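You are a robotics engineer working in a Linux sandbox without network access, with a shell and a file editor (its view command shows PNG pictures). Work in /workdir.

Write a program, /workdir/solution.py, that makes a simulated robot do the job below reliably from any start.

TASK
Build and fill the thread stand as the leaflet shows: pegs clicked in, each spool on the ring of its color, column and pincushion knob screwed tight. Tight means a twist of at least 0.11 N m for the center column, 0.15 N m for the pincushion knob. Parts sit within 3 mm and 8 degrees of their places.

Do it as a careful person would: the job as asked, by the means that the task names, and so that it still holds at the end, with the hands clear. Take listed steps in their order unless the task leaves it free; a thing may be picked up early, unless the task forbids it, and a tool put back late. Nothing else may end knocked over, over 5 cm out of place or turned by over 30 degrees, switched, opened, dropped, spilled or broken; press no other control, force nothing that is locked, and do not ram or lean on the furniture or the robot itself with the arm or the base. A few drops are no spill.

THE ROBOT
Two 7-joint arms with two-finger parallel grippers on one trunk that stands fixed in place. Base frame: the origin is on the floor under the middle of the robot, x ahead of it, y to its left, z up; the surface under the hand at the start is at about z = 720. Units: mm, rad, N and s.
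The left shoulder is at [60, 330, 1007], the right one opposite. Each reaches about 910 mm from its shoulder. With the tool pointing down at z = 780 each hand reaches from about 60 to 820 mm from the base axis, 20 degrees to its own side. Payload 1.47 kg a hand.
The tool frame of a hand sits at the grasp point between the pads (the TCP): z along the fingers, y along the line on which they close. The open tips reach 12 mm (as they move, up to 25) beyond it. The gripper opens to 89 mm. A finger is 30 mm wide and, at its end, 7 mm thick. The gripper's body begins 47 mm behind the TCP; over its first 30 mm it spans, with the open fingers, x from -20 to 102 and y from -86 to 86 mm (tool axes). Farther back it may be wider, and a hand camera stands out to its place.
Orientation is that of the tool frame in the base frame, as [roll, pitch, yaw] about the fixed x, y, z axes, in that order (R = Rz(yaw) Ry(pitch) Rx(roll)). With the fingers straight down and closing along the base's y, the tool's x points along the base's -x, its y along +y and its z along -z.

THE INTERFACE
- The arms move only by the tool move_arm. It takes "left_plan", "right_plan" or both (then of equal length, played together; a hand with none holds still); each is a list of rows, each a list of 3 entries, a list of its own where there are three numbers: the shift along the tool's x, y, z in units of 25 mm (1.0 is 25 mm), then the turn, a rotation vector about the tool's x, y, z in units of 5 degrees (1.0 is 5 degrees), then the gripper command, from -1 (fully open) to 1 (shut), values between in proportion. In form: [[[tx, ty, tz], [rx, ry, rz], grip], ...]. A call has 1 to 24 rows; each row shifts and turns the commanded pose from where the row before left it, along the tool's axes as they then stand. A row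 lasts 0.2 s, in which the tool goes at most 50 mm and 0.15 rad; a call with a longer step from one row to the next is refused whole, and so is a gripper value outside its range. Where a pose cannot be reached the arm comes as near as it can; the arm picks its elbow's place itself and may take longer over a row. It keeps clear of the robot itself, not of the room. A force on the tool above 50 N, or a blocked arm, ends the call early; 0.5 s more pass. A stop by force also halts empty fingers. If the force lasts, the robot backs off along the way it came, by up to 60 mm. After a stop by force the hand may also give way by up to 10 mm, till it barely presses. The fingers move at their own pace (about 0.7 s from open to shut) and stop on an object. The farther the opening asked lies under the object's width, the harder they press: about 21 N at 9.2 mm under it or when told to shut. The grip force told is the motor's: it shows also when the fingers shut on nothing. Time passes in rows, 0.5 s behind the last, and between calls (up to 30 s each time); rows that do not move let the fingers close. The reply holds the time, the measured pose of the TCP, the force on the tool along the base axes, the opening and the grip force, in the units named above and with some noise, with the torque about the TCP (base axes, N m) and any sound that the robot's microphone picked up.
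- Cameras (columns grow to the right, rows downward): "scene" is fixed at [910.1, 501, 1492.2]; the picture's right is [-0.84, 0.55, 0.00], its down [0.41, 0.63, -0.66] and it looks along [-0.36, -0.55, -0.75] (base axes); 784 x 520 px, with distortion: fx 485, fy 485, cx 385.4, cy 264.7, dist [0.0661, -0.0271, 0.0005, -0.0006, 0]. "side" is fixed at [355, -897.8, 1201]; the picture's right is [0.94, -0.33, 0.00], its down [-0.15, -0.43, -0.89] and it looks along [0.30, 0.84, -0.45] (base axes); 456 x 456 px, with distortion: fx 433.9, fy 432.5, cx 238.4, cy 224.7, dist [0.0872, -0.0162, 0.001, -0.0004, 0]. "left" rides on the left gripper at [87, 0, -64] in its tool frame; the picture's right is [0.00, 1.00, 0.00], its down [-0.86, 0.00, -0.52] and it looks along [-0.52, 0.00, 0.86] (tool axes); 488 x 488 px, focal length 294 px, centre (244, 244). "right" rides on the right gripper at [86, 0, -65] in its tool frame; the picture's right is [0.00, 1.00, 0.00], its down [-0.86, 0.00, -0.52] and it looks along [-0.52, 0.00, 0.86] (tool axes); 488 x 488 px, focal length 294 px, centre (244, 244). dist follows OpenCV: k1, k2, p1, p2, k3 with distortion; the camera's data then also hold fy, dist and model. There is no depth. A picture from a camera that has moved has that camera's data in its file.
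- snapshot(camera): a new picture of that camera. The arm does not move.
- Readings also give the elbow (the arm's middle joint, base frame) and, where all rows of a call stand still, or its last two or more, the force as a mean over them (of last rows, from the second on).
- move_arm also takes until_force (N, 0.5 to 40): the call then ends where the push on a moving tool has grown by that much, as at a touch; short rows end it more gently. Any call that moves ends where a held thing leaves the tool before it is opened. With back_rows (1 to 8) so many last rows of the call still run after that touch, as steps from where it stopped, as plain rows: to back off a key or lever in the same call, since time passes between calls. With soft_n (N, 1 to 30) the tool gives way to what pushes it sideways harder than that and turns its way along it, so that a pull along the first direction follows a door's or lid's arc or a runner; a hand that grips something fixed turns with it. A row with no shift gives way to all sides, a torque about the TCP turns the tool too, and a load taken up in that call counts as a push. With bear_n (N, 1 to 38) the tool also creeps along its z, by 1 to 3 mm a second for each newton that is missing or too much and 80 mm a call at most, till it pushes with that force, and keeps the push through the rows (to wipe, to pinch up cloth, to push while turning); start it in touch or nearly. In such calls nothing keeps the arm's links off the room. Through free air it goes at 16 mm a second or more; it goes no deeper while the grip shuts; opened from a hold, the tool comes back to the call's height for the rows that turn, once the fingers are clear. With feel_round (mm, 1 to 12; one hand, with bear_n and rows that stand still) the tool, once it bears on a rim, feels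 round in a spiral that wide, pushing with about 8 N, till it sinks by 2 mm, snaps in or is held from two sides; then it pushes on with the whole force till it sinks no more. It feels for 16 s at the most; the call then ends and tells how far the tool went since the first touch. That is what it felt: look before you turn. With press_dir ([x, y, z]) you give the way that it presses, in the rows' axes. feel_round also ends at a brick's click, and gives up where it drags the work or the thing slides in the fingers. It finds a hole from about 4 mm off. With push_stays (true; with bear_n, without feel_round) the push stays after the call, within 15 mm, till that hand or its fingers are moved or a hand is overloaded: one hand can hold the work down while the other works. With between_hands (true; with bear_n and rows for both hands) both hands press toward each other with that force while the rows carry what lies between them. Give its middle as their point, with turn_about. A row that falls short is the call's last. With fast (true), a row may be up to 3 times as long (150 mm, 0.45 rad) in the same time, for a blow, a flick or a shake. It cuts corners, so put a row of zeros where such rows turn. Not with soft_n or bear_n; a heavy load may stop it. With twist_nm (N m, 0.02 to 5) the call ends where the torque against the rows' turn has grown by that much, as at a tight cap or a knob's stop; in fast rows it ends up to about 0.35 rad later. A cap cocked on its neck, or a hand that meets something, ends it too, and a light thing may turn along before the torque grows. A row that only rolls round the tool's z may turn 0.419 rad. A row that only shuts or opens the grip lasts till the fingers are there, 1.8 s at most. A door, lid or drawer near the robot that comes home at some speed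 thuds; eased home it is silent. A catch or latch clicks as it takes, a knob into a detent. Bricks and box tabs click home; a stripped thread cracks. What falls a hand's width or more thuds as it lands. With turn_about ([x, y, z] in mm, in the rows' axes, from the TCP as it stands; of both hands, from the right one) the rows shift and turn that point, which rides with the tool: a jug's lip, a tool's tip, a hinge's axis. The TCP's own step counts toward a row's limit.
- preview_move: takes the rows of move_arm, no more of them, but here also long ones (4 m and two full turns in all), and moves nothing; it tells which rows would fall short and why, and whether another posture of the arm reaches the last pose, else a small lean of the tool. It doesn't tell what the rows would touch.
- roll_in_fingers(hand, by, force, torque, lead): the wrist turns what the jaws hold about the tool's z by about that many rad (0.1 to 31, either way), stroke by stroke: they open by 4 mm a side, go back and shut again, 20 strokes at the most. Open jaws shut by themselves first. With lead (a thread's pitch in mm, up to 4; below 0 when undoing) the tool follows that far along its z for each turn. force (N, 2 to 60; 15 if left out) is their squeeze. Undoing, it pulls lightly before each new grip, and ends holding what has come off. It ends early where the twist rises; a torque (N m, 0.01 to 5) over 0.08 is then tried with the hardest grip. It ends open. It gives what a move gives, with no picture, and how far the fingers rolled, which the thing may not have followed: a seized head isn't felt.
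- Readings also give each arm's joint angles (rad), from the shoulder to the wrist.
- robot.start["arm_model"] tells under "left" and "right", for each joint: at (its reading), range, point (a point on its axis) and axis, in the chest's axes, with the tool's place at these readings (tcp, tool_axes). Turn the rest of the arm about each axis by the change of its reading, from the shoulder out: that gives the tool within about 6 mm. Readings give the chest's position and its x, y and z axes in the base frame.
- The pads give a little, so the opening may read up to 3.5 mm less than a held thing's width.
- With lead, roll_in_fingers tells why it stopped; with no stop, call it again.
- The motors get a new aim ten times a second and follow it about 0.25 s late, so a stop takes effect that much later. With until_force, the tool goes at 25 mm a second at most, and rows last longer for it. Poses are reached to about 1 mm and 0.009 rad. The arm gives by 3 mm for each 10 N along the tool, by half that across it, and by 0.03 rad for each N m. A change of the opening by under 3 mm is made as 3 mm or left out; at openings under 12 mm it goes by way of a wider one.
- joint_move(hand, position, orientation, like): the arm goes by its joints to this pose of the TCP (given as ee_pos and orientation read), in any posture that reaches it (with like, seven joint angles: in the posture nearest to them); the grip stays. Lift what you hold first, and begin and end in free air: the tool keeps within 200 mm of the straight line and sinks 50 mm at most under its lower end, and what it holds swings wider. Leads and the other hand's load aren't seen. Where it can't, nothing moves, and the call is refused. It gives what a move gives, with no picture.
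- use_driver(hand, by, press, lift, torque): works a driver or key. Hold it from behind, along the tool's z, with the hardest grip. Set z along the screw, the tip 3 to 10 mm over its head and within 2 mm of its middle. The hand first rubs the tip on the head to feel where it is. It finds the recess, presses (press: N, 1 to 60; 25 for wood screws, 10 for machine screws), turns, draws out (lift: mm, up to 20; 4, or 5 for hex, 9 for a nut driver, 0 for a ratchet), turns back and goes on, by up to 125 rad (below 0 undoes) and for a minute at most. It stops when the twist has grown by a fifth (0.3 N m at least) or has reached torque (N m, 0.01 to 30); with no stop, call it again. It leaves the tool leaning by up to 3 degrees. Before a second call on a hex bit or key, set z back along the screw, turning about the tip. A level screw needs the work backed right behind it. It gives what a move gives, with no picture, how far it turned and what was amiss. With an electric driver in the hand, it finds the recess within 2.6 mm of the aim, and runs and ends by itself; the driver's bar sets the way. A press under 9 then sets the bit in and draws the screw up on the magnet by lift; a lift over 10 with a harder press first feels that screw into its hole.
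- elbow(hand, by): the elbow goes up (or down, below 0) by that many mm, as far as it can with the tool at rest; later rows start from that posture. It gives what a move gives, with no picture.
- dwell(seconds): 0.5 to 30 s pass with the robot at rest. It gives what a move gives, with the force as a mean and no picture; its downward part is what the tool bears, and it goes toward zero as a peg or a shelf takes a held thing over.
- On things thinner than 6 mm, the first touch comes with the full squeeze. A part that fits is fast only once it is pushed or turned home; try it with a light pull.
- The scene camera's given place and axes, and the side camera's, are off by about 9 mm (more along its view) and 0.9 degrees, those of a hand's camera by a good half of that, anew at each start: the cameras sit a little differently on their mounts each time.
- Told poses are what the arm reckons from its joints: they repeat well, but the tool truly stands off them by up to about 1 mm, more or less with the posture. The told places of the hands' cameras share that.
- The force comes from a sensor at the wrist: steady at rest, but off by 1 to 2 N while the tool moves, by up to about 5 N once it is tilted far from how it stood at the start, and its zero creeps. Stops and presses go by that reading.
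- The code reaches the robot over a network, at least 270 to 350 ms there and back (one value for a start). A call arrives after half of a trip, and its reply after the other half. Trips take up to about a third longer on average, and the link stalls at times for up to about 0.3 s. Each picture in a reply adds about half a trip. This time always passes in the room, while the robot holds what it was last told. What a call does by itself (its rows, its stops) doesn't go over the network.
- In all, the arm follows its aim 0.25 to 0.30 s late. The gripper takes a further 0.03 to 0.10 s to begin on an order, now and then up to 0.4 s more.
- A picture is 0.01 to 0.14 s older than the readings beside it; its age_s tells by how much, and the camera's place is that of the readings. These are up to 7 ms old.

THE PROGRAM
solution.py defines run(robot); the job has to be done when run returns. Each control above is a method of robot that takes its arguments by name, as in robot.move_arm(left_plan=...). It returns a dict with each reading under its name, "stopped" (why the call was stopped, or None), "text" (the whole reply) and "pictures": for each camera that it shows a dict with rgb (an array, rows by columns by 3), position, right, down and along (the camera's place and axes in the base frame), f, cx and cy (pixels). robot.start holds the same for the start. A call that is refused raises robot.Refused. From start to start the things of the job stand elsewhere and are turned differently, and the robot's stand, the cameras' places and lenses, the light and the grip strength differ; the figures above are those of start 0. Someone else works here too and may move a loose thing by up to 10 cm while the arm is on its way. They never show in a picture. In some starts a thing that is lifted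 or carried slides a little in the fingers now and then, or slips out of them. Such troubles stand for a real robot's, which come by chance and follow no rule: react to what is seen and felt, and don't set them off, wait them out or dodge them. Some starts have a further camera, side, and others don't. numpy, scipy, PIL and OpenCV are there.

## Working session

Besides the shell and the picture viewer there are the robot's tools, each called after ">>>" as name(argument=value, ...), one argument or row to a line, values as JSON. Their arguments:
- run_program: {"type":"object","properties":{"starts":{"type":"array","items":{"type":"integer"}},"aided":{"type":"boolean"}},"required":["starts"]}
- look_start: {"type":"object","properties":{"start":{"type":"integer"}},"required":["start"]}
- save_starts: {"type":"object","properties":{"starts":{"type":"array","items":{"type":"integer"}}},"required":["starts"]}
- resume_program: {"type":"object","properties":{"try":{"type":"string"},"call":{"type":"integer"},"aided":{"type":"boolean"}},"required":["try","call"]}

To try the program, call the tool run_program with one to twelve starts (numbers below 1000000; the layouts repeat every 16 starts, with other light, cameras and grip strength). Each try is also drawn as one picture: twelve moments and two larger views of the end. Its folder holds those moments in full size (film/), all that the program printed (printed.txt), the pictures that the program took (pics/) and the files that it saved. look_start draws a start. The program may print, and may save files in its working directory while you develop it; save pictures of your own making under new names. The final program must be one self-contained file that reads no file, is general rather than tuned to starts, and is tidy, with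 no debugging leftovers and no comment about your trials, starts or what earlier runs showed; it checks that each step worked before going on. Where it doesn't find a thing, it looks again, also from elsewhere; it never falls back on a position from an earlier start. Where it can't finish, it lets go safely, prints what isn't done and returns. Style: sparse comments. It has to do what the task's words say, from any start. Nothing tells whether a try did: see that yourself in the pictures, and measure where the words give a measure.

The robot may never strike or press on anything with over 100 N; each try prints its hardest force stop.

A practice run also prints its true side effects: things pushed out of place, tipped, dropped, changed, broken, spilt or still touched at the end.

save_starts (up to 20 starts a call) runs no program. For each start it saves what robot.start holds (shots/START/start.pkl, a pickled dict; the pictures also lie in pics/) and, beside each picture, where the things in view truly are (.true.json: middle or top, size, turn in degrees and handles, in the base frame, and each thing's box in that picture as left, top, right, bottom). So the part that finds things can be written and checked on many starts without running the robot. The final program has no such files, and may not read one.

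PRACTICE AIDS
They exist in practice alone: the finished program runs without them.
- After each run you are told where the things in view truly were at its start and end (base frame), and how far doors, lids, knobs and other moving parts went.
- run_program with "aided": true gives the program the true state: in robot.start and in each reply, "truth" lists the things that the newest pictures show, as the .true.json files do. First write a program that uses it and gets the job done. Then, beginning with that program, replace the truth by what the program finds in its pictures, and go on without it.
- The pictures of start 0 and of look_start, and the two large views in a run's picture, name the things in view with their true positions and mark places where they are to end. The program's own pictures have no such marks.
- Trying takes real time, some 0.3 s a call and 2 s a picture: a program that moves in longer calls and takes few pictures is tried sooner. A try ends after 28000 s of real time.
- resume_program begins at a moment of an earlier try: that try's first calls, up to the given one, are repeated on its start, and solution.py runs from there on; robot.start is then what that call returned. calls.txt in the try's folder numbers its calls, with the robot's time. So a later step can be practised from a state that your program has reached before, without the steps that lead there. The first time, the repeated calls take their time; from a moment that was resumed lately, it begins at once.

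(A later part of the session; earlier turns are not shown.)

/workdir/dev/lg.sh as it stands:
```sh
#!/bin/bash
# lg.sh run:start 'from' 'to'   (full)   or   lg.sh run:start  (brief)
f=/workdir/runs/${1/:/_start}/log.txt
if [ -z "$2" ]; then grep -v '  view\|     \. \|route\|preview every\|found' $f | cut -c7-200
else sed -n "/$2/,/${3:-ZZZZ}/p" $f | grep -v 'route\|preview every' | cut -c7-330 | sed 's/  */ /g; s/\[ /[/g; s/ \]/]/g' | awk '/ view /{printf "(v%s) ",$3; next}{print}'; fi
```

```bash
cd /workdir; cat src/a_head.py src/b_models.py src/d_world.py
```

```text
"""Builds and fills the thread stand with two arms, guided by the hand cameras and by touch."""
import copy
import itertools
import re
from contextlib import suppress
from dataclasses import dataclass

import cv2
import numpy as np
from scipy.optimize import least_squares
from scipy.spatial.transform import Rotation

UP = np.array([0.0, 0.0, 1.0])


def rot(vector):
    return cv2.Rodrigues(np.array(vector, float))[0]


def unit(v):
    return v / np.maximum(np.linalg.norm(v, axis=-1, keepdims=True), 1e-9)


def wrap(angle, period=2 * np.pi):
    return (angle + period / 2) % period - period / 2


def heading(angle):
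    return np.array([np.cos(angle), np.sin(angle), 0.0])


def swing(a, b):
    """Shortest rotation vector that takes the direction a to b."""
    normal = np.array([a[1] * b[2] - a[2] * b[1], a[2] * b[0] - a[0] * b[2], a[0] * b[1] - a[1] * b[0]])
    sine = np.sqrt(normal @ normal)
    return normal * np.arctan2(sine, a @ b) / max(sine, 1e-12)


def between(a, b):
    return np.arccos(min(max(a @ b, -1.0), 1.0))


@dataclass
class Pose:
    p: np.ndarray
    R: np.ndarray

    def __call__(self, points):
        return np.asarray(points, float) @ self.R.T + self.p

    def __matmul__(self, other):
        return Pose(self(other.p), self.R @ other.R)

    def inverse(self):
        return Pose(-self.p @ self.R, self.R.T)

    def local(self, points):
        return (points - self.p) @ self.R

    def shifted(self, by):
        return Pose(self.p + by, self.R)

    def turned(self, vector, about):
        Q = rot(vector)
        return Pose(about + Q @ (self.p - about), Q @ self.R)

    @property
    def axis(self):
        return self.R[:, 2]

    @property
    def tilt(self):
        return between(self.axis, UP)

    @property
    def yaw(self):
        x = rot(swing(self.axis, UP)) @ self.R[:, 0]
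        return np.arctan2(x[1], x[0])


def standing(p, yaw=0.0):
    return Pose(np.array(p, float), rot(UP * yaw))


# ---------------------------------------------------------------- the parts

COLORS = ["yellow", "orange", "red", "purple", "blue", "green"]


class Solid:
    """A turned shape. The profile runs (radius, height, material from there on) from its underside to its top."""

    def __init__(self, profile, at=(0.0, 0.0), smooth=()):
        self.r, self.h = np.array([node[:2] for node in profile], float).T
        self.materials = [node[2] for node in profile]
        self.at = np.array([*at, 0.0])
        self.smooth = smooth

    def radius(self, h):
        return np.interp(h, self.h + 1e-6 * np.arange(len(self.h)), self.r, left=-1, right=-1)

    def contains(self, points, margin):
        q = points - self.at
        rho, h = np.hypot(q[..., 0], q[..., 1]), q[..., 2]
        return rho < np.minimum(self.radius(h - margin), self.radius(h + margin)) - margin

    def stretches(self):
        for i in range(len(self.r) - 1):
            dr, dh = self.r[i + 1] - self.r[i], self.h[i + 1] - self.h[i]
            yield self.r[i], self.h[i], dr, dh, np.hypot(dr, dh), self.materials[i]

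    def ring(self, r, h, angles):
        return self.at + np.stack(np.broadcast_arrays(r * np.cos(angles), r * np.sin(angles), h), -1)

    def core(self):
        h = np.linspace(self.h[0], self.h[-1], 9)[1:-1, None]
        return self.ring(0.6 * self.radius(h), h, np.arange(6)).reshape(-1, 3)

    def outline(self, eye, step):
        """Points and tangents of the rims and silhouettes, as seen from the eye."""
        x, y, z = eye - self.at
        for i in np.flatnonzero(self.r):
            angles = np.linspace(0, 2 * np.pi, max(10, int(6.3 * self.r[i] / step)), endpoint=False)
            if i in self.smooth:
                out = x * np.cos(angles) + y * np.sin(angles) - self.r[i]
                facing = np.outer(np.diff(self.h)[i - 1:i + 1], out).T - np.diff(self.r)[i - 1:i + 1] * (z - self.h[i])
                angles = angles[facing.prod(1) < 0]
            yield self.ring(self.r[i], self.h[i], angles), self.ring(1, 0, angles + np.pi / 2) - self.at
        for r, h, dr, dh, length, _ in self.stretches():
            cosine = (r + dr * (z - h) / dh) / max(np.hypot(x, y), 1e-6) if dh else 2
            if abs(cosine) < 1 and length > 2:
                count = max(1, int(length / step))
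                t = (np.arange(count) + 0.5) / count
                for angle in np.arctan2(y, x) + np.array([-1, 1]) * np.arccos(cosine):
                    along = (dr * heading(angle) + dh * UP) / length
                    yield self.ring(r + t * dr, h + t * dh, angle), np.tile(along, (count, 1))

    def skin(self, step):
        """Points, normals and materials all over the surface."""
        for r, h, dr, dh, length, material in self.stretches():
            count = max(1, round(length / step))
            for t in (np.arange(count) + 0.5) / count:
                angles = np.linspace(0, 2 * np.pi, max(6, int(6.3 * (r + t * dr) / step)), endpoint=False)
                normals = (self.ring(dh, -dr, angles + t) - self.at) / length
                yield self.ring(r + t * dr, h + t * dh, angles + t), normals, [material] * len(angles)


class Model:
    def __init__(self, kind, *solids, color=None, step=3.0):
        self.kind, self.solids, self.color, self.step = kind, solids, color, step
        self.height = max(s.h.max() for s in solids)
        self.radius = solids[0].r.max()
        self.middle = UP * self.height / 2
        self.size = np.hypot(self.radius, self.height / 2)
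        points, normals, materials = zip(*(piece for s in solids for piece in s.skin(step)))
        self.points, self.normals = np.vstack(points), np.vstack(normals)
        self.materials = np.concatenate(materials)
        angles = np.linspace(0, 2 * np.pi, 24, endpoint=False)
        self.hull = np.vstack([s.ring(r, h, angles) for s in solids for r, h in zip(s.r, s.h)] + [self.points])
        self.cloud = self.hull[np.unique(np.round(self.hull / (1.4 * step)), axis=0, return_index=True)[1]]

    def hides(self, points, eye):
        """Whether the model stands between the eye and each point, all in its own frame."""
        rays = unit(eye - points)
        reach = np.linalg.norm(points - self.middle, axis=1).max() + self.size
        depths = np.r_[0.8, 1.6, np.arange(2.5, min(reach, 200), 2.5)]
        probes = points[:, None] + rays[:, None] * depths[:, None]
        return np.any([s.contains(probes, 0.15).any(1) for s in self.solids if s.h[-1] > s.h[0]], 0)

    def outline(self, eye, step):
        points, tangents = map(np.vstack, zip(*(piece for s in self.solids for piece in s.outline(eye, step))))
        seen = ~self.hides(points, eye)
        return points[seen], tangents[seen]


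BASE_HEIGHT, STUD_TOP, RING_PITCH, RING_RADIUS, PEG_DEPTH = 16.0, 28.0, 62.0, 19.3, 12.0
COLUMN_SHOULDER, DISC, HUB_TOP, PIN_TOP, PIN_PITCH = 66.0, 5.8, 18.0, 22.0, 34.0
RINGS = {color: RING_PITCH * heading(i * np.pi / 3) + BASE_HEIGHT * UP for i, color in enumerate(COLORS)}
PINS = [PIN_PITCH * heading(i * np.pi / 2) + DISC * UP for i in range(4)]

BASE = Model(
    "base",
    Solid([(0, 0, None), (85.7, 0, None), (85.9, 13, None), (83, BASE_HEIGHT, "wood"), (0, BASE_HEIGHT, None)]),
    *[Solid([(RING_RADIUS, BASE_HEIGHT, color), (3.6, BASE_HEIGHT, None)], at=at[:2]) for color, at in RINGS.items()],
    step=6.0)
COLUMN = Model("column", Solid(
    [(3, 0, "walnut"), (12.8, 0, "walnut"), (12.8, 14.3, "walnut"), (10.8, 19.8, "walnut"), (12, 25.5, "walnut"),
     (12, 65, "walnut"), (11, COLUMN_SHOULDER, "walnut"), (3, COLUMN_SHOULDER, "grey"), (3, 92.5, "grey"),
     (2, 94, None), (0, 94, None)], smooth=(2, 3, 4, 5, 8)))
PEG = Model("peg", Solid([(0, 0, "wood"), (3.5, 0, "wood"), (3.5, 66, "wood"), (0, 66, None)]), step=2.5)
HOLDER = Model("holder", Solid([(0, 0, "mat"), (12, 0, "mat"), (12, 15, "mat"), (4, 15, None)]))
RACKED_PEG = Model("peg", Solid(
    [(0, 0, None), (12, 0, "mat"), (12, 15, "mat"), (3.5, 15, "wood"), (3.5, 66, "wood"), (0, 66, None)]), step=2.5)
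SPOOLS = {color: Model("spool", Solid(
    [(4.1, 0, "wood"), (15, 0, "wood"), (15, 2.8, "wood"), (13.9, 2.8, color), (13.9, 41.2, "wood"),
     (15, 41.2, "wood"), (15, 44, "wood"), (4.1, 44, None)]), color=color) for color in COLORS}
TIER = Model(
    "tier",
    Solid([(3.5, 0, "wood"), (45.8, 0, "wood"), (45.8, DISC, "wood"), (11.9, DISC, "wood"), (11.9, HUB_TOP, "wood"),
           (3.5, HUB_TOP, None)]),
    *[Solid([(2.5, DISC, None), (2.5, PIN_TOP, "grey"), (0, PIN_TOP, None)], at=at[:2]) for at in PINS],
    step=4.0)
BOBBIN = Model("bobbin", Solid([(3, 0, "grey"), (10.3, 0, "grey"), (10.3, 11.5, "grey"), (3, 11.5, None)]), step=2.0)
KNOB = Model("knob", Solid(
    [(3, 0, "walnut"), (11, 0, "walnut"), (16, 11.5, "pink"), (20.5, 17, "pink"), (21.3, 23, "pink"),
     (19.3, 31.5, "pink"), (10.3, 38.3, "pink"), (0, 40, None)], smooth=(3, 4, 5, 6)))


# ---------------------------------------------------------------- the work place

TABLE_GUESS, MAT_THICKNESS = 720.0, 6.0
LEAFLET_SLOPE, LEAFLET_HEIGHT = np.radians(60), 260.0
AREA = np.array([[380.0, -660.0], [960.0, 660.0]])
FOUND = 0.3


def on_plane(view, pixel, z):
    ray = view.camera.R @ np.r_[(np.asarray(pixel) - view.centre) / view.f, 1]
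    return view.camera.p + ray * (z - view.camera.p[2]) / min(ray[2], -0.05)


def spot_rings(view, z):
    """The base's rough pose in one view, and the pixels of the rings that agree with it."""
    blobs = []
    for color in COLORS:
        mask = cv2.morphologyEx(np.uint8(view.labels == LABEL[color]), cv2.MORPH_OPEN, np.ones((3, 3)))
        _, _, stats, centres = cv2.connectedComponentsWithStats(mask)
        blobs += [(color, c, on_plane(view, c, z)) for c, s in zip(centres[1:], stats[1:]) if s[4] > 150]
    best = None, {}
    for (first, _, a), (second, _, b) in itertools.combinations(blobs, 2):
        seen, known = b - a, RINGS[second] - RINGS[first]
        if first == second or abs(np.linalg.norm(seen) / np.linalg.norm(known) - 1) > 0.1:
            continue
        pose = standing([0, 0, 0], np.arctan2(seen[1], seen[0]) - np.arctan2(known[1], known[0]))
        pose = pose.shifted((a + b) / 2 - pose((RINGS[first] + RINGS[second]) / 2))
        agree = {color: pixel for color, pixel, at in blobs if np.linalg.norm(pose(RINGS[color]) - at) < 7}
        around = view.label(pose([108 * heading(angle) for angle in range(19)]))
        if len(agree) > max(3, len(best[1])) and (around == LABEL["mat"]).sum() > 0.4 * (around != UNSEEN).sum():
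            best = pose, agree
    return best


def calibrate(views, z):
    """The camera's error on its mount and the base's pose, from views of the rings. None if too few show them."""
    sights = [(view, *spot_rings(view, z)) for view in views]
    sights = [sight for sight in sights if sight[2]]
    if len(sights) < 4:
        return None
    start = np.r_[np.zeros(6), sights[0][1].p, sights[0][1].yaw]
    slack = np.r_[[10] * 3, [0.02] * 3, 100, 100, 10, 1]

    def solve(guess, marks, scale):
        def errors(x):
            parts = [(x - start) / slack]
            for view, points, pixels, normals in marks:
                view.correct(x[:6])
                error = view.project(standing(x[6:9], x[9])(points)) - pixels
                parts.append(error.ravel() if normals is None else (error * normals).sum(1))
            return np.concatenate(parts)
        return least_squares(errors, guess, loss="cauchy", f_scale=scale, x_scale=slack).x

    x = solve(start, [(view, [RINGS[c] for c in rings], np.array(list(rings.values())), None)
                      for view, _, rings in sights], 3.0)
    spokes = np.array([heading(angle) for angle in np.linspace(0, 2 * np.pi, 40, endpoint=False)] * 6)
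    points = np.repeat(list(RINGS.values()), 40, 0) + RING_RADIUS * spokes
    inner = np.hypot(*points[:, :2].T) < 76
    points, tangents = points[inner], np.cross(UP, spokes[inner])
    for reach in (4, 3, 2):
        base, marks = standing(x[6:9], x[9]), []
        for view, _, _ in sights:
            view.correct(x[:6])
            normals = view.normals(base(points), tangents @ base.R.T)
            offsets, weights = view.edges(base(points), normals, reach)
            pixels = view.project(base(points)) + offsets[:, None] * normals
            marks.append((view, points, pixels, normals * weights[:, None]))
        x = solve(x, marks, 0.4)
    return x[:6], standing(x[6:9], x[9])


def floor_map(views, material, z, step):
    """Cells on a level, and the share of the views that show the material at each."""
    xs, ys = (np.arange(lo, hi, step) for lo, hi in AREA.T)
    cells = np.stack(np.broadcast_arrays(xs[:, None], ys, z), -1)
    labels = np.array([view.label(cells) for view in views])
    return cells, (labels == LABEL[material]).sum(0) / np.maximum((labels != UNSEEN).sum(0), 1)


def largest_patch(mask):
    count, patches, stats, _ = cv2.connectedComponentsWithStats(
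        cv2.morphologyEx(np.uint8(mask), cv2.MORPH_OPEN, np.ones((3, 3))))
    return patches == (1 + stats[1:, 4].argmax() if count > 1 else -1)


@dataclass(eq=False)
class Part:
    model: Model
    pose: Pose = None
    seat: object = None
    inspected: bool = False
    misses: tuple = ()

    @property
    def name(self):
        return f"{self.model.color} spool" if self.model.color else self.model.kind

    @property
    def centre(self):
        return self.pose(self.model.middle)


class World:
    """What stands where."""

    def __init__(self, base, views):
        self.base = base
        self.mat_z = base.p[2]
        self.table_z = self.mat_z - MAT_THICKNESS
        cells, share = floor_map(views, "mat", self.mat_z, 2.0)
        centre, size, angle = cv2.minAreaRect(np.float32(cells[largest_patch(share > 0.5)][:, :2]))
        self.mat, self.mat_size = standing([*centre, self.mat_z], np.radians(angle)), np.array(size) + 2
        self.leaflet, self.leaflet_width = self.find_leaflet(views)
        self.leaflet_points = self.cover_leaflet()
        self.holders = []
        self.parts = []

    def find_leaflet(self, views):
        cells, share = floor_map(views, "grey", self.table_z, 2.0)
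        patch = largest_patch((share > 0.5) & (cells[..., 0] > self.base.p[0] + BASE.radius))
        columns = np.flatnonzero(patch.any(0))
        if len(columns) < 50:
            return None, 0
        x, y = cells[patch.argmax(0)[columns], columns, :2].T
        front = x < np.median(x) + 15
        for tolerance in (6, 4, 3, 3):
            line = np.polyfit(y[front], x[front], 1)
            front = np.abs(np.polyval(line, y) - x) < tolerance
        front = np.abs(np.polyval(line, y) - x) < 14
        middle = (y[front].min() + y[front].max()) / 2
        return standing([np.polyval(line, middle) - 1, middle, self.table_z], -np.arctan(line[0])), np.ptp(y[front])

    def cover_leaflet(self):
        if self.leaflet is None:
            return np.zeros((0, 3))
        half, points = self.leaflet_width / 2, []
        for z in np.arange(0, LEAFLET_HEIGHT, 6.0):
            x = z / np.tan(LEAFLET_SLOPE)
            points += [(x, y, z) for y in np.linspace(-half, half, 60)]
            points += [(back, y, z) for back in np.arange(x, 200, 12) for y in (-half, half)]
        return self.leaflet(points)

    def on_leaflet(self, points):
        if self.leaflet is None:
            return np.zeros(points.shape[:-1], bool)
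        q = self.leaflet.local(points)
        return (q[..., 0] > 0) & (np.abs(q[..., 1]) < self.leaflet_width / 2)

    def inside_mat(self, points):
        return (self.mat_size / 2 - np.abs(self.mat.local(points)[..., :2])).min(-1)

    def ground(self, points, margin=0.0):
        """The height of whatever lies under the points: table, mat or base."""
        on_base = np.linalg.norm((points - self.base.p)[..., :2], axis=-1) < BASE.radius + margin
        return self.table_z + MAT_THICKNESS * (self.inside_mat(points) > -margin) + BASE_HEIGHT * on_base

    def things(self, *left_out):
        return ([(BASE, self.base)] + [(HOLDER, pose) for pose in self.holders]
                + [(part.model, part.pose) for part in self.parts if part.pose and part not in left_out])

    def holder_of(self, pose):
        return next((holder for holder in self.holders if np.linalg.norm(holder.p - pose.p) < 6), None)

    def empty_holders(self):
        taken = [self.holder_of(part.pose) for part in self.parts if part.pose]
        return [holder for holder in self.holders if not any(holder is other for other in taken)]

    def move_base(self, pose):
        for part in self.parts:
            if part.seat:
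                part.pose = pose @ self.base.inverse() @ part.pose
        self.base = pose

    def level_under(self, model, pose):
        """The height of the ground that bears the part, or None where it may tip over an edge."""
        level = self.ground(pose(model.hull), 2).max()
        return level if self.ground(pose(model.points.mean(0)), -3) > level - 1 else None

    def settle(self, model, pose, views, others=(), radius=5.0):
        """Measures a loose part, knowing that on even ground it must stand or lie level."""
        pose, score = track(model, pose, views, [8, 8, 4, 0.2, 0.2, 0.3], others, grid(radius))
        level = self.level_under(model, pose)
        rest = min(rest_tilts(model), key=lambda tilt: abs(tilt - pose.tilt))
        if level is not None and abs(rest - pose.tilt) < 0.35:
            sideways = unit(np.cross(UP, pose.axis))
            flat = pose.turned(sideways * (rest - pose.tilt), pose(model.middle))
            flat = flat.shifted(UP * (level - flat(model.hull)[:, 2].min()))
            flat, flat_score = track(model, flat, views, [8, 8, 0.3, 0.003, 0.003, 0.3], others, grid(3))
            if flat_score > 0.8 * score:
                return flat, flat_score
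        return pose, score

    def search(self, model, views, others, count=1, near=None, radius=130):
        """Up to count places where the views show such a part, best first."""
        plain = Model("tier", model.solids[0], step=model.step) if model is TIER else model
        spacing = 48 if model is TIER else 24
        hints = []
        for spot in self.likely_spots(model, views, spacing):
            if near is not None and np.linalg.norm((spot - near)[:2]) > radius + spacing:
                continue
            shifts = grid(0.72 * spacing, 2.4)
            shifts[:, 2] = self.ground(spot + shifts)
            shifts = shifts[~self.on_leaflet(spot + shifts)]
            close = closest_views(views, spot + UP * self.mat_z)
            for pose in rest_poses(model) if len(shifts) else ():
                pose = pose.shifted(spot + UP * shifts[0, 2])
                scores = match(plain, pose, close, shifts - UP * shifts[0, 2])
                hints.append((scores.max(), pose.shifted(shifts[scores.argmax()] - UP * shifts[0, 2])))
        found, tried, others = [], [], list(others)
        for score, pose in sorted(hints, key=lambda hint: -hint[0]):
            centre = pose(model.middle)
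            alike = [between(pose.axis, old.axis) for old in tried if np.linalg.norm(old(model.middle) - centre) < 14]
            if len(tried) > 4 + 4 * count or score < 0.1:
                break
            if len(alike) > 2 or min(alike, default=1) < 0.4 or any(overlap(model, pose, *other) for other in others):
                continue
            tried.append(pose)
            close = closest_views(views, centre)
            if model is TIER:
                pose, _ = self.settle(plain, pose, close, others)
                pose = max((pose @ standing([0, 0, 0], yaw) for yaw in np.radians(np.arange(0, 90, 3))),
                           key=lambda turned: match(model, turned, close)[0])
            found.append(self.settle(model, pose, close, others, 3.0))
        chosen = []
        for pose, score in sorted(found, key=lambda hit: -hit[1]):
            if score > FOUND and len(chosen) < count and not any(overlap(model, pose, *other) for other in others):
                chosen.append((pose, score))
                others.append((model, pose))
        return chosen

    def likely_spots(self, model, views, spacing):
        material = model.color or {"column": "walnut", "knob": "pink", "bobbin": "grey"}.get(model.kind, "wood")
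        height = 45 if model is RACKED_PEG else {"knob": 22, "spool": 15}.get(model.kind, 4)
        cells, share = floor_map(views, material, self.mat_z + height, 3.0)
        if model.kind == "peg":
            share = share * (self.inside_mat(cells) > 0)
        share = cv2.blur(share * ~self.on_leaflet(cells), (2, 2) if model.kind == "peg" else (3, 3))
        size = spacing // 3
        best = cv2.dilate(share, np.ones((size, size)), anchor=(size // 2, size // 2))[::size, ::size]
        spots = cells[::size, ::size] * [1, 1, 0]
        if model in (RACKED_PEG, TIER):
            best[np.linalg.norm((spots - self.base.p)[..., :2], axis=-1) < BASE.radius - 20] = 0
        return spots[best > 0.4]


def closest_views(views, point, count=4):
    showing = [view for view in views if (view.label(point + grid(10, 10)) != UNSEEN).any()]
    return sorted(showing, key=lambda view: np.linalg.norm(view.camera.p - point))[:count]


def rest_tilts(model):
    return {RACKED_PEG: [0], TIER: [0], KNOB: [0, 1.12], COLUMN: [0, 1.585]}.get(model, [0, np.pi / 2, np.pi])


def rest_poses(model):
    """The ways in which a part can stand or lie, with its middle over the origin."""
    turns = {COLUMN: range(0, 360, 12), KNOB: range(0, 360, 30), PEG: range(0, 180, 6)}.get(model, range(0, 180, 15))
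    poses = []
    for tilt in rest_tilts(model)[:2]:
        for turn in np.radians(turns) if tilt else [0]:
            pose = Pose(np.zeros(3), rot(heading(turn) * tilt))
            poses.append(pose.shifted(-pose(model.middle) * [1, 1, 0] - UP * pose(model.hull)[:, 2].min()))
    return poses


def overlap(model, pose, other, other_pose):
    distance = np.linalg.norm(pose(model.middle) - other_pose(other.middle))
    if other is HOLDER or distance > model.size + other.size:
        return False
    if model is other and distance < 1.5 * min(model.radius, model.height / 2):
        return True
    return any(b.solids[0].contains(q.local(p(a.solids[0].core())), 0).mean() > 0.2
               for a, p, b, q in ((model, pose, other, other_pose), (other, other_pose, model, pose)))
```

```bash
cd /workdir; cat src/c_view.py src/z_dbg.py; ls runs runs/008_start6 | head -60
```

```text
# ---------------------------------------------------------------- the gripper's shape

def tip_reach(width):
    return np.sqrt(55 ** 2 - (width / 2 - 8.8) ** 2) - 29.6


def finger_boxes(width):
    """Low and high corners, in the tool frame, of boxes that enclose the fingers and their links."""
    inner, tip = width / 2, tip_reach(width)
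    one = [([-15, inner, tip - 18], [15, inner + 7.5, tip]),
           ([-15, inner, tip - 40], [15, inner + 13, tip - 18]),
           ([-16, inner, tip - 52], [16, inner + 27, tip - 40]),
           ([-20, inner, -95], [20, inner + 42, tip - 52])]
    mirrored = [([lo[0], -hi[1], lo[2]], [hi[0], -lo[1], hi[2]]) for lo, hi in one]
    return np.array(one + mirrored, float)


BODY_BOXES = np.array([([-20, -45, -77], [20, 45, -47]),
                       ([20, -46, -110], [103, 46, -47]),
                       ([-45, -62, -290], [50, 62, -77])], float)


def corners(boxes):
    return boxes[:, list(itertools.product((0, 1), repeat=3)), [0, 1, 2]]


# ---------------------------------------------------------------- pictures

# Each material is a line of (red/green, blue/green, brightness), as logarithms and relative to the mat.
MATERIALS = {
    "mat": [(0, 0, 0.5), (0.06, 0.02, -1.0)],
    "wood": [(0.59, 0.01, 0.9), (0.72, -0.27, -0.2)],
    "walnut": [(0.76, 0, 0.2), (0.9, -0.18, -0.6)],
    "grey": [(0.52, 0.15, 1.2), (0.49, 0.18, -0.4)],
    "black": [(0.5, 0.18, -0.9), (0.5, 0.18, -2.6)],
    "pink": [(0.76, 0.3, 0.9), (1.02, 0.3, 0)],
    "yellow": [(0.58, -0.44, 0.8), (0.68, -1.14, -0.3)],
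    "orange": [(0.88, -0.32, 0.6), (1.22, -0.86, -0.4)],
    "red": [(1.2, 0.15, 0.4), (1.75, 0.08, -0.9)],
    "purple": [(0.7, 0.6, 0.5), (0.92, 0.87, -0.8)],
    "blue": [(0.22, 0.5, 0.5), (-0.1, 0.76, -0.7)],
    "green": [(0.14, -0.11, 0.5), (-0.25, -0.44, -0.6)],
}
LABEL = {name: i for i, name in enumerate(MATERIALS)}
UNSEEN = len(LABEL)
EDGE_BINS = 8


def shades(rgb):
    logs = np.log(cv2.GaussianBlur(rgb.astype(np.float32), (0, 0), 0.7) + 6)
    return np.dstack([logs[..., 0] - logs[..., 1], logs[..., 2] - logs[..., 1], logs.mean(-1)])


def mat_shade(images):
    shade = np.vstack([shades(rgb)[::4, ::4].reshape(-1, 3) for rgb in images])
    greenish = (shade[:, 0] < -0.25) & (shade[:, 1] < 0.05) & (shade[:, 1] > shade[:, 0])
    return np.median(shade[greenish], 0) if greenish.sum() > 200 else None


def classify(rgb, white):
    weights = np.float32([1, 1, 0.22])
    shade = (shades(rgb) - np.float32(white)) * weights
    distances = []
    for start, end in np.float32(list(MATERIALS.values())) * weights:
        offset, line = shade - start, end - start
        along = np.clip(offset @ line / (line @ line), 0, 1)
        distances.append(((offset - along[..., None] * line) ** 2).sum(-1))
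    return np.argmin(distances, 0).astype(np.uint8)


class View:
    """One picture of a hand camera, with its materials and edges."""

    def __init__(self, picture, tool, width, mount, white):
        self.rgb, self.tool, self.width = picture["rgb"], tool, width
        self.f, self.centre = picture["f"], np.array([picture["cx"], picture["cy"]])
        self.limit = np.array(self.rgb.shape[1::-1]) - 1
        u, _, vt = np.linalg.svd(np.array([picture["right"], picture["down"], picture["along"]], float).T)
        self.told = Pose(np.array(picture["position"], float), u @ vt)
        self.correct(mount)
        self.smooth = cv2.GaussianBlur(np.sqrt(self.rgb.astype(np.float32) + 8), (0, 0), 0.7)
        self.labels = classify(self.rgb, white)
        self.labels[[0, -1]] = self.labels[:, [0, -1]] = UNSEEN
        for box in corners(finger_boxes(width)):
            box[:, 2] = np.maximum(box[:, 2], -50)
            outline = cv2.convexHull(self.project(tool(box)).round().astype(np.int32))
            cv2.fillConvexPoly(self.labels, outline, UNSEEN)
            cv2.polylines(self.labels, [outline], True, UNSEEN, 7)
        gx, gy = (cv2.Sobel(self.smooth, cv2.CV_32F, *order) / 8 for order in ((1, 0), (0, 1)))
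        straight, diagonal = (gx * gx - gy * gy).sum(-1), 2 * (gx * gy).sum(-1)
        self.ridges = np.empty((EDGE_BINS, *straight.shape), np.uint8)
        for i, angle in enumerate(np.arange(EDGE_BINS) * 2 * np.pi / EDGE_BINS):
            power = np.maximum(np.cos(angle) * straight + np.sin(angle) * diagonal, 0)
            self.ridges[i] = 255 * cv2.GaussianBlur(power / (power + 0.04), (0, 0), 0.8)

    def correct(self, mount):
        self.camera = self.told @ Pose(mount[:3], rot(mount[3:]))

    def from_tool(self):
        """The same view with the tool's frame in place of the base frame."""
        view = copy.copy(self)
        view.camera = self.tool.inverse() @ self.camera
        return view

    def project(self, points):
        q = self.camera.local(points)
        return q[..., :2] / np.maximum(q[..., 2:], 1) * self.f + self.centre

    def index(self, points):
        pixels = np.clip(self.project(points) + 0.5, 0, self.limit).astype(int)
        return pixels[..., 1], pixels[..., 0]

    def label(self, points):
        return self.labels[self.index(points)]

    def shows(self, model, pose):
        """The share of the model that lies in the picture and not behind the fingers."""
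        return (self.label(pose(model.points)) != UNSEEN).mean()

    def normals(self, points, tangents):
        return unit((np.cross(points - self.camera.p, tangents) @ self.camera.R)[:, :2])

    def uncovered(self, points, others):
        seen = np.ones(len(points), bool)
        middle = points.mean(0) if len(points) else self.camera.p
        sight, spread = unit(self.camera.p - middle), np.linalg.norm(points - middle, axis=1).max(initial=0)
        for model, pose in others:
            offset = pose(model.middle) - middle
            if np.linalg.norm(offset - max(offset @ sight, 0) * sight) < model.size + spread:
                seen &= ~model.hides(pose.local(points), pose.local(self.camera.p))
        return seen

    def outline(self, model, pose, others=()):
        points, tangents = model.outline(pose.local(self.camera.p), 0.75 * model.step)
        points, tangents = pose(points), tangents @ pose.R.T
        seen = self.uncovered(points, others)
        return points[seen], self.normals(points[seen], tangents[seen])

    def surface(self, model, pose, others=()):
        eye = pose.local(self.camera.p)
        seen = ((unit(eye - model.points) * model.normals).sum(1) > 0.3) & (model.materials != None)  # noqa: E711
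        seen[seen] = ~model.hides(model.points[seen], eye) if seen.any() else []
        seen[seen] = self.uncovered(pose(model.points[seen]), others)
        return pose(model.points[seen]), model.materials[seen]

    def edges(self, points, normals, reach):
        """For each point, the offset in pixels to the best edge along its normal, and that edge's weight."""
        t = np.arange(-reach - 1.5, reach + 1.6, 0.5)
        at = (self.project(points)[:, None] + t[:, None] * normals[:, None]).astype(np.float32)
        profile = cv2.remap(self.smooth, at[..., 0], at[..., 1], cv2.INTER_LINEAR, borderMode=cv2.BORDER_REPLICATE)
        slope = np.linalg.norm(profile[:, 4:] - profile[:, :-4], axis=-1)
        before, here, after = slope[:, :-2], slope[:, 1:-1], slope[:, 2:]
        merit = np.sqrt(here) * ((here >= before) & (here > after)) / (1 + (t[3:-3] / reach) ** 2)
        best = (np.arange(len(points)), merit.argmax(1))
        nudge = 0.25 * (before - after)[best] / np.minimum((before - 2 * here + after)[best], -1e-6)
        weight = here[best] / (here[best] + 0.5) * (merit[best] > 0) * (self.label(points) != UNSEEN)
        return t[3:-3][best[1]] + np.clip(nudge, -0.3, 0.3), weight


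# ---------------------------------------------------------------- finding and measuring parts

def match(model, pose, views, shifts=np.zeros((1, 3)), others=()):
    """How well the views bear out the model at each shift of the pose, from 0 to 1."""
    hits, counts = {}, {}

    def tally(key, values, seen):
        hits[key] = hits.get(key, 0) + (values * seen).sum(1)
        counts[key] = counts.get(key, 0) + seen.sum(1)

    for view in views:
        points, materials = view.surface(model, pose, others)
        for material in set(materials):
            chosen = points[materials == material]
            thinning = 1 + len(chosen) // 60
            labels = view.label(chosen[::thinning] + shifts[:, None])
            tally(material, labels == LABEL[material], (labels != UNSEEN) * thinning)
        points, normals = view.outline(model, pose, others)
        bins = np.round(np.arctan2(normals[:, 1], normals[:, 0]) * EDGE_BINS / np.pi).astype(int) % EDGE_BINS
        index = view.index(points + shifts[:, None])
        tally("edge", view.ridges[(bins, *index)] / 255, view.labels[index] != UNSEEN)
    if len(hits) < 2:
        return np.zeros(len(shifts))
    edge = hits.pop("edge") / (counts.pop("edge") + 8)
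    weights = np.sqrt(list(counts.values())) + 1e-6
    shares = [(hits[key] + 0.1) / (counts[key] + 1) for key in counts]
    return edge * np.exp((weights * np.log(shares)).sum(0) / weights.sum(0))


def refine(model, pose, views, slack, others=()):
    """Fits the outline to the edges in the views. Slack: the expected error of the pose along and about the axes."""
    prior, moved = np.diag(1 / np.square(slack)), np.zeros(6)
    for reach in (5, 4, 3, 2, 2):
        centre, rows = pose(model.middle), []
        for view in views:
            points, normals = view.outline(model, pose, others)
            if len(points):
                offsets, weights = view.edges(points, normals, reach)
                q = view.camera.local(points)
                slopes = np.c_[normals, -(normals * q[:, :2]).sum(1) / q[:, 2]] * view.f / q[:, 2:] @ view.camera.R.T
                rows.append(np.c_[slopes, np.cross(points - centre, slopes), offsets, weights * 150 / (len(points) + 30)])
        if not rows:
            break
        rows = np.vstack(rows)
        slopes, offsets, step = rows[:, :6], rows[:, 6], np.zeros(6)
        for scale in np.array([1, 0.7, 0.5, 0.35, 0.25]) * reach:
            weighted = slopes.T * rows[:, 7] / (1 + ((slopes @ step - offsets) / scale) ** 2)
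            step = np.linalg.solve(weighted @ slopes + prior, weighted @ offsets - prior @ moved)
        moved += step
        pose = pose.turned(step[3:], centre).shifted(step[:3])
    return pose


def grid(radius, step=1.0):
    line = np.arange(-round(radius / step), round(radius / step) + 1) * step
    return np.array([(x, y, 0.0) for x in line for y in line if np.hypot(x, y) <= radius + 1e-6])


def track(model, pose, views, slack, others, shifts, turns=(0,)):
    """The model's pose among the shifts and turns of a guess, and its match."""
    poses = [pose.turned(UP * turn, pose.p) for turn in turns]
    scores = np.array([match(model, turned, views, shifts, others) for turned in poses])
    turn, shift = np.unravel_index(scores.argmax(), scores.shape)
    pose = refine(model, poses[turn].shifted(shifts[shift]), views, slack, others)
    return pose, match(model, pose, views, others=others)[0]
import time as _time, pickle as _pickle, traceback as _tb
_T0=_time.time(); _S={'n':0,'clock':0,'calls':0}
np.set_printoptions(suppress=True,linewidth=250)
def log(*a):
    with open('log.txt','a') as f: print('[%4d %5.0f]'%(_time.time()-_T0,_S['clock']),*a,file=f)
def log_error():
    log(_tb.format_exc()); print(_tb.format_exc()[-120:])
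def log_reply(arm,r):
    _S['clock']=r['clock']; h=arm.name
    extra=[l for l in r['text'].split('\n') if not l.startswith(('clock','left_','right_','chest','left joints','right joints'))]
    log('    .',h[0],arm.pose.p.round(1),arm.coords(arm.pose)[3:].round(2),'F',np.array(r[h+'_ft_force']),'T',r[h+'_wrist_torque'][2],'w',arm.width,r[h+'_grip_force'],'q',np.round(r[h+'_joint angles'],1)[[2,6]],*(['|',' | '.join(extra).replace('the force on the tool changed by as much as was asked','TOUCH').replace("; the commanded pose now lies on the row's line, as far along as the tool got",'')] if extra else []))
def log_view(arm,v):
    _S['n']+=1
    d=dict(jpg=cv2.imencode('.png',v.rgb)[1],f=v.f,cx=v.centre[0],cy=v.centre[1],position=v.told.p,right=v.told.R[:,0],down=v.told.R[:,1],along=v.told.R[:,2],tool=(v.tool.p,v.tool.R),width=v.width,mount=arm.mount,white=arm.white,hand=arm.name)
    if _S.get('job') and _S['job'].world:
        w=_S['job'].world; d['world']=dict(base=(w.base.p,w.base.R),parts=[(p.name,p.pose and (p.pose.p,p.pose.R),p.seat and p.seat.name,p is arm.held) for p in w.parts],hold=arm.hold and (arm.hold.p,arm.hold.R),holders=[(p.p,p.R) for p in w.holders],mat=(w.mat.p,w.mat.R,w.mat_size),leaflet=w.leaflet and (w.leaflet.p,w.leaflet.R,w.leaflet_width))
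    _pickle.dump(d,open('v%03d.pkl'%_S['n'],'wb')); log('  view',_S['n'],arm.name)
_init=Handler.__init__
def _init2(self,robot): _S['job']=self; _init(self,robot)
Handler.__init__=_init2
def dev_skip(seat): return ONLY is not None and not any(k in seat.name for k in ONLY)

import os as _os
START=int(_os.getcwd().rsplit('start',1)[1]) if 'start' in _os.getcwd() else -1
def dev_peek(job,seat):
    log('peek'); v=[job.plan.arm.look()]; job.locate(BASE,job.world.base,v,6); seat.carrier and job.locate(TIER,seat.carrier.part.pose,v,6)
runs:
002_start0
003_start2
004_start2
005_start1
005_start11
005_start12
005_start15
005_start4
005_start5
005_start7
005_start8
006_start6
006_start9
007_start14
007_start3
007_start6
007_start9
008_start14
008_start6
008_start7
008_start9

runs/008_start6:
calls.txt
film
film.png
log.txt
pics
printed.txt
solution.py
v001.pkl
v002.pkl
v003.pkl
v004.pkl
v005.pkl
v006.pkl
v007.pkl
v008.pkl
v009.pkl
v010.pkl
v011.pkl
v012.pkl
v013.pkl
v014.pkl
v015.pkl
v016.pkl
v017.pkl
v018.pkl
v019.pkl
v020.pkl
v021.pkl
v022.pkl
v023.pkl
v024.pkl
v025.pkl
v026.pkl
v027.pkl
v028.pkl
v029.pkl
```

```bash
cd /workdir; dev/lg.sh 008:9 | sed 's/  */ /g' | cut -c1-150 | sed -n 1,200p | grep -v 'in hand\|^.\{0,8\} at \|mount' | tail -75
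```

```text
 418] gripped 19.1 [-0.3 -0.1 21.5]
 424] carrier tier [641.9 -12.6 807.8] 34.6 0.74
 427] carrier tier [641.9 -12.7 807.9] 34.5 0.75
 445] carrier tier [642.7 -12.8 807.8] 35.3 0.7
 445] placed bobbin 2 [ 0.3 -0.4 0.8] 0.0 0.71
 445] ===== bobbin 3
 450] plan bobbin right final pitch 0 w 20.6 depth 4.2 open 34.6 [ 680.7 -295.6 753.2 -2.1 -0. -0. ] [615. -32.5 840.8 -2.2 0. -0. ]
 454] measure bobbin [ 680.4 -295.6 731.7] moved [-0.3 -0. -0.1] tilt 0.0 0.86 0.86
 456] measure bobbin [ 680.3 -295.6 731.8] moved [-0. 0. 0.1] tilt 0.1 0.9 0.85
 462] gripped 19.1 [-0.3 -0.1 21.5]
 466] carrier tier [643.8 -14.3 807.8] 35.5 0.71
 468] carrier tier [644. -14.2 807.9] 35.3 0.72
 490] carrier tier [643.6 -13.5 807.9] 33.8 0.72
 490] placed bobbin 3 [0.5 0.1 2. ] -0.0 0.8
 490] ===== bobbin 4
 490] plan bobbin right final pitch 0 w 20.6 depth 4.2 open 34.6 [ 672.5 -362.7 753.2 -3. 0. -0. ] [662.5 -41.7 840.8 -1.3 0. -0. ]
 495] measure bobbin [ 672.4 -362.9 731.6] moved [-0.1 -0.2 -0.2] tilt 0.0 0.86 0.86
 498] measure bobbin [ 672.4 -362.9 732. ] moved [0. 0. 0.4] tilt 0.1 0.9 0.86
 503] gripped 19.1 [-0.5 -0. 20.8]
 508] carrier tier [643.7 -13.7 807.8] 33.6 0.66
 510] carrier tier [643.8 -13.6 807.8] 33.7 0.65
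 519] carrier tier [642.9 -12.9 807.8] 35.2 0.7
 519] placed bobbin 4 [0.2 0.3 1.1] -0.0 0.58
 519] ===== pincushion knob
 519] plan knob right pitch 36 w 42.6 depth 10.0 open 56.6 [ 859.6 -345.3 757.2 -2.4 0.4 -0.5] [ 703.1 -317.6 763.2 -2.4 0.4 -0.5]
 524] measure knob [ 861. -343.7 739.7] moved [-0.6 0. -0.1] tilt 0.0 0.68 0.68
 526] measure knob [ 860.8 -343.9 739.8] moved [-0.1 -0.2 0.1] tilt 0.0 0.68 0.61
 533] gripped 41.7 [-7.5 -0.3 13.7]
 540] set down [ 0.8 -0.2 0.2]
 542] plan knob right final pitch 0 w 42.6 depth 10.0 open 56.6 [ 705.8 -316.2 761.8 -2.3 0. -0. ] [642.9 -12.9 861.8 -1.8 0. -0. ]
 546] measure knob [ 705. -316.4 745.8] moved [-0.7 -0.2 0. ] tilt 0.0 0.86 0.86
 548] measure knob [ 705. -316.4 745.6] moved [-0. 0. -0.2] tilt 0.0 0.86 0.78
 554] gripped 41.7 [ 0.2 0.2 14. ]
 558] carrier tier [643.3 -12.8 807.8] 35.5 0.69
 560] carrier tier [643.2 -12.9 807.8] 35.5 0.65
 750] peek
 750] wider 6 0.01 0.11
 750] wider 6 0.11 0.11
 750] carrier base [638.3 -6.1 725.8] -3.5 0.11
 750] wider 6 0.04 0.13
 750] wider 6 0.13 0.13
 750] carrier tier [639.5 -8.1 807.8] 9.7 0.13
 763] twist 0.21 7.7
 767] wider 6 0.1 0.13
 767] wider 12 0.13 0.27
 767] carrier tier [634.2 -4.6 807.8] 4.5 0.27
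 767] wider 6 0.01 0.17
 767] wider 105 0.17 0.19
 767] carrier base [632.7 -1.7 725.8] -8.7 0.19
 767] placed pincushion knob [-0.2 0. -1.1] -0.0 0.13
 776] wider 6 0.08 0.12
 776] wider 12 0.12 0.26
 776] carrier tier [634.1 -4.7 807.8] 4.2 0.26
 776] wider 6 0.01 0.16
 776] wider 105 0.16 0.21
 776] carrier base [634.4 -4. 725.8] -7.5 0.21
 776] placed pincushion knob [-0.3 -0.3 -1.2] 0.0 0.12
 792] wider 6 0.06 0.13
 792] wider 12 0.13 0.28
 792] carrier tier [634. -4.6 807.8] 4.2 0.28
 792] wider 6 0.01 0.17
 792] wider 105 0.17 0.23
 792] carrier base [634.4 -4. 725.8] -7.4 0.23
 792] placed pincushion knob [-0.6 -0.2 -2.9] -0.0 0.14
 792] Traceback (most recent call last):
 "solution.py", line 1727, in run
ilder.fill(seat)
~~~~~~~~~~^^^^^^
 "solution.py", line 1702, in fill
lf.fit(part, seat)
~~~~~~^^^^^^^^^^^^
 "solution.py", line 1681, in fit
ise (Trouble if model in SCREW_SQUEEZE else Setback)(f"the {part.name} isn't in its place")
ath>.Trouble: the knob isn't in its place
```

```bash
cd /workdir; grep -n 'rolled\|peek\|carrier base\|twist' runs/008_start9/log.txt runs/008_start6/log.txt | sed 's/  */ /g; s/runs.008_//' | cut -c1-420 | head -50
```

```text
start9/log.txt:103:[ 323 139] carrier base [645.7 -16.7 725.8] 29.9 0.72
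start9/log.txt:109:[ 328 141] carrier base [645.7 -16.8 725.9] 29.9 0.78
start9/log.txt:114:[ 499 208] . r [645.7 -13.6 808.4] [0.51 0. 0. ] F [ 0.4 -0.2 0.1] T 0.01 w 34.7 0.0 q [-0.5 2.9] | fingers rolled: 20.246 | strokes: 7
start9/log.txt:115:[ 580 241] . r [643.7 -12.5 807.8] [-3.23 -0. 0. ] F [ 0.3 0. -0.1] T 0.01 w 34.7 0.0 q [-0. 0.6] | fingers rolled: 4.765 | strokes: 4 | stopped: the twist at the wrist rose to the torque asked for
start9/log.txt:117:[ 584 243] peek
start9/log.txt:120:[ 585 243] carrier base [643.7 -13.2 725.8] 20.3 0.76
start9/log.txt:128:[ 611 253] twist 0.2 6.5
start9/log.txt:134:[ 621 257] carrier base [644.3 -12.8 725.8] 20.2 0.76
start9/log.txt:157:[ 660 282] carrier base [642.7 -11.8 725.8] 20.2 0.65
start9/log.txt:163:[ 667 284] carrier base [642.7 -11.9 725.8] 20.2 0.71
start9/log.txt:211:[ 781 332] carrier base [642.4 -11.8 725.8] 20.3 0.75
start9/log.txt:217:[ 788 335] carrier base [642.4 -11.7 725.8] 20.3 0.75
start9/log.txt:225:[ 808 344] carrier base [642.9 -11.9 725.8] 20.3 0.69
start9/log.txt:251:[ 836 360] carrier base [642.4 -11.7 725.8] 20.3 0.71
start9/log.txt:257:[ 840 362] carrier base [642.3 -11.9 725.8] 20.3 0.7
start9/log.txt:265:[ 856 370] carrier base [642.6 -11.9 725.8] 20.3 0.58
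start9/log.txt:487:[1465 646] . r [636.4 -7.6 874.8] [-5.52 0.01 -0. ] F [0.7 0.4 0.3] T 0.01 w 61.2 0.1 q [-0.4 2.7] | fingers rolled: 16.249 | strokes: 7
start9/log.txt:488:[1651 710] . r [633.1 -2.9 875.8] [-5.52 0.01 -0. ] F [ 1.1 0.2 -0.4] T 0.0 w 60.5 0.1 q [-0.3 2.8] | fingers rolled: 15.708 | strokes: 6
start9/log.txt:489:[1761 748] . r [633.5 -3.2 875.6] [-4.5 0.01 -0.01] F [ 0.7 0.8 -0.1] T 0.0 w 57.3 0.1 q [-0.2 1.8] | fingers rolled: 5.393 | strokes: 4 | stopped: the twist at the wrist rose to the torque asked for
start9/log.txt:491:[1765 750] peek
start9/log.txt:495:[1769 750] carrier base [638.3 -6.1 725.8] -3.5 0.11
start9/log.txt:505:[1810 763] twist 0.21 7.7
start9/log.txt:515:[1829 767] carrier base [632.7 -1.7 725.8] -8.7 0.19
start9/log.txt:525:[1851 776] carrier base [634.4 -4. 725.8] -7.5 0.21
start9/log.txt:535:[1886 792] carrier base [634.4 -4. 725.8] -7.4 0.23
start6/log.txt:101:[ 324 147] carrier base [644.4 -64.4 725.3] 30.0 0.75
start6/log.txt:107:[ 329 149] carrier base [644.5 -64.3 725.3] 30.0 0.76
start6/log.txt:112:[ 523 222] . r [644.5 -63.4 807. ] [ 0.34 0.01 -0. ] F [ 0.1 -0.1 0.2] T 0.0 w 34.8 0.1 q [-0.6 3. ] | fingers rolled: 19.897 | strokes: 8
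start6/log.txt:113:[ 598 255] . r [643.6 -61.1 806.6] [-4.04 0.01 0. ] F [ 0. -0.1 0.2] T 0.01 w 34.8 0.1 q [-0.2 1.2] | fingers rolled: 5.201 | strokes: 4 | stopped: the twist at the wrist rose to the torque asked for
start6/log.txt:115:[ 602 258] peek
start6/log.txt:118:[ 604 258] carrier base [643.4 -60.5 725.3] 2.0 0.71
start6/log.txt:125:[ 626 267] twist 0.2 5.2
start6/log.txt:131:[ 639 272] carrier base [643.1 -60.7 725.3] 1.7 0.71
start6/log.txt:152:[ 668 290] carrier base [642.9 -60.8 725.3] 1.7 0.7
start6/log.txt:158:[ 673 293] carrier base [642.9 -60.7 725.3] 1.6 0.68
start6/log.txt:193:[ 823 351] carrier base [643.2 -60.7 725.3] 1.6 0.69
start6/log.txt:198:[ 828 354] carrier base [643. -60.7 725.3] 1.6 0.72
start6/log.txt:203:[ 834 358] carrier base [643.1 -60.7 725.3] 1.6 0.76
start6/log.txt:266:[ 928 422] carrier base [643.1 -60.8 725.3] 1.6 0.72
start6/log.txt:272:[ 935 424] carrier base [643.2 -60.7 725.4] 1.6 0.67
start6/log.txt:321:[1063 478] carrier base [642.9 -62. 725.3] 1.4 0.66
start6/log.txt:327:[1071 481] carrier base [642.9 -61.9 725.3] 1.4 0.6
start6/log.txt:339:[1172 508] carrier base [643.2 -61.9 725.3] 1.4 0.67
start6/log.txt:345:[1180 512] carrier base [643.2 -61.9 725.4] 1.4 0.6
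start6/log.txt:353:[1201 521] carrier base [643.4 -61.7 725.3] 1.4 0.68
start6/log.txt:379:[1227 537] carrier base [643.1 -61.6 725.3] 1.4 0.76
start6/log.txt:385:[1233 539] carrier base [643.2 -61.5 725.3] 1.4 0.67
start6/log.txt:395:[1253 550] carrier base [643.4 -61.7 725.3] 1.4 0.63
start6/log.txt:631:[1959 838] . r [639.1 -52.8 874.2] [-5.66 0.01 0. ] F [ 0.7 -0.3 0.1] T -0.01 w 60.1 0.1 q [-0.4 2.8] | fingers rolled: 17.628 | strokes: 7
start6/log.txt:632:[2169 903] . r [644. -48.5 877.2] [-5.66 0.01 -0. ] F [ 0.7 -0.3 -0.1] T -0.01 w 60.8 0.1 q [-0.4 2.8] | fingers rolled: 15.708 | strokes: 6
```

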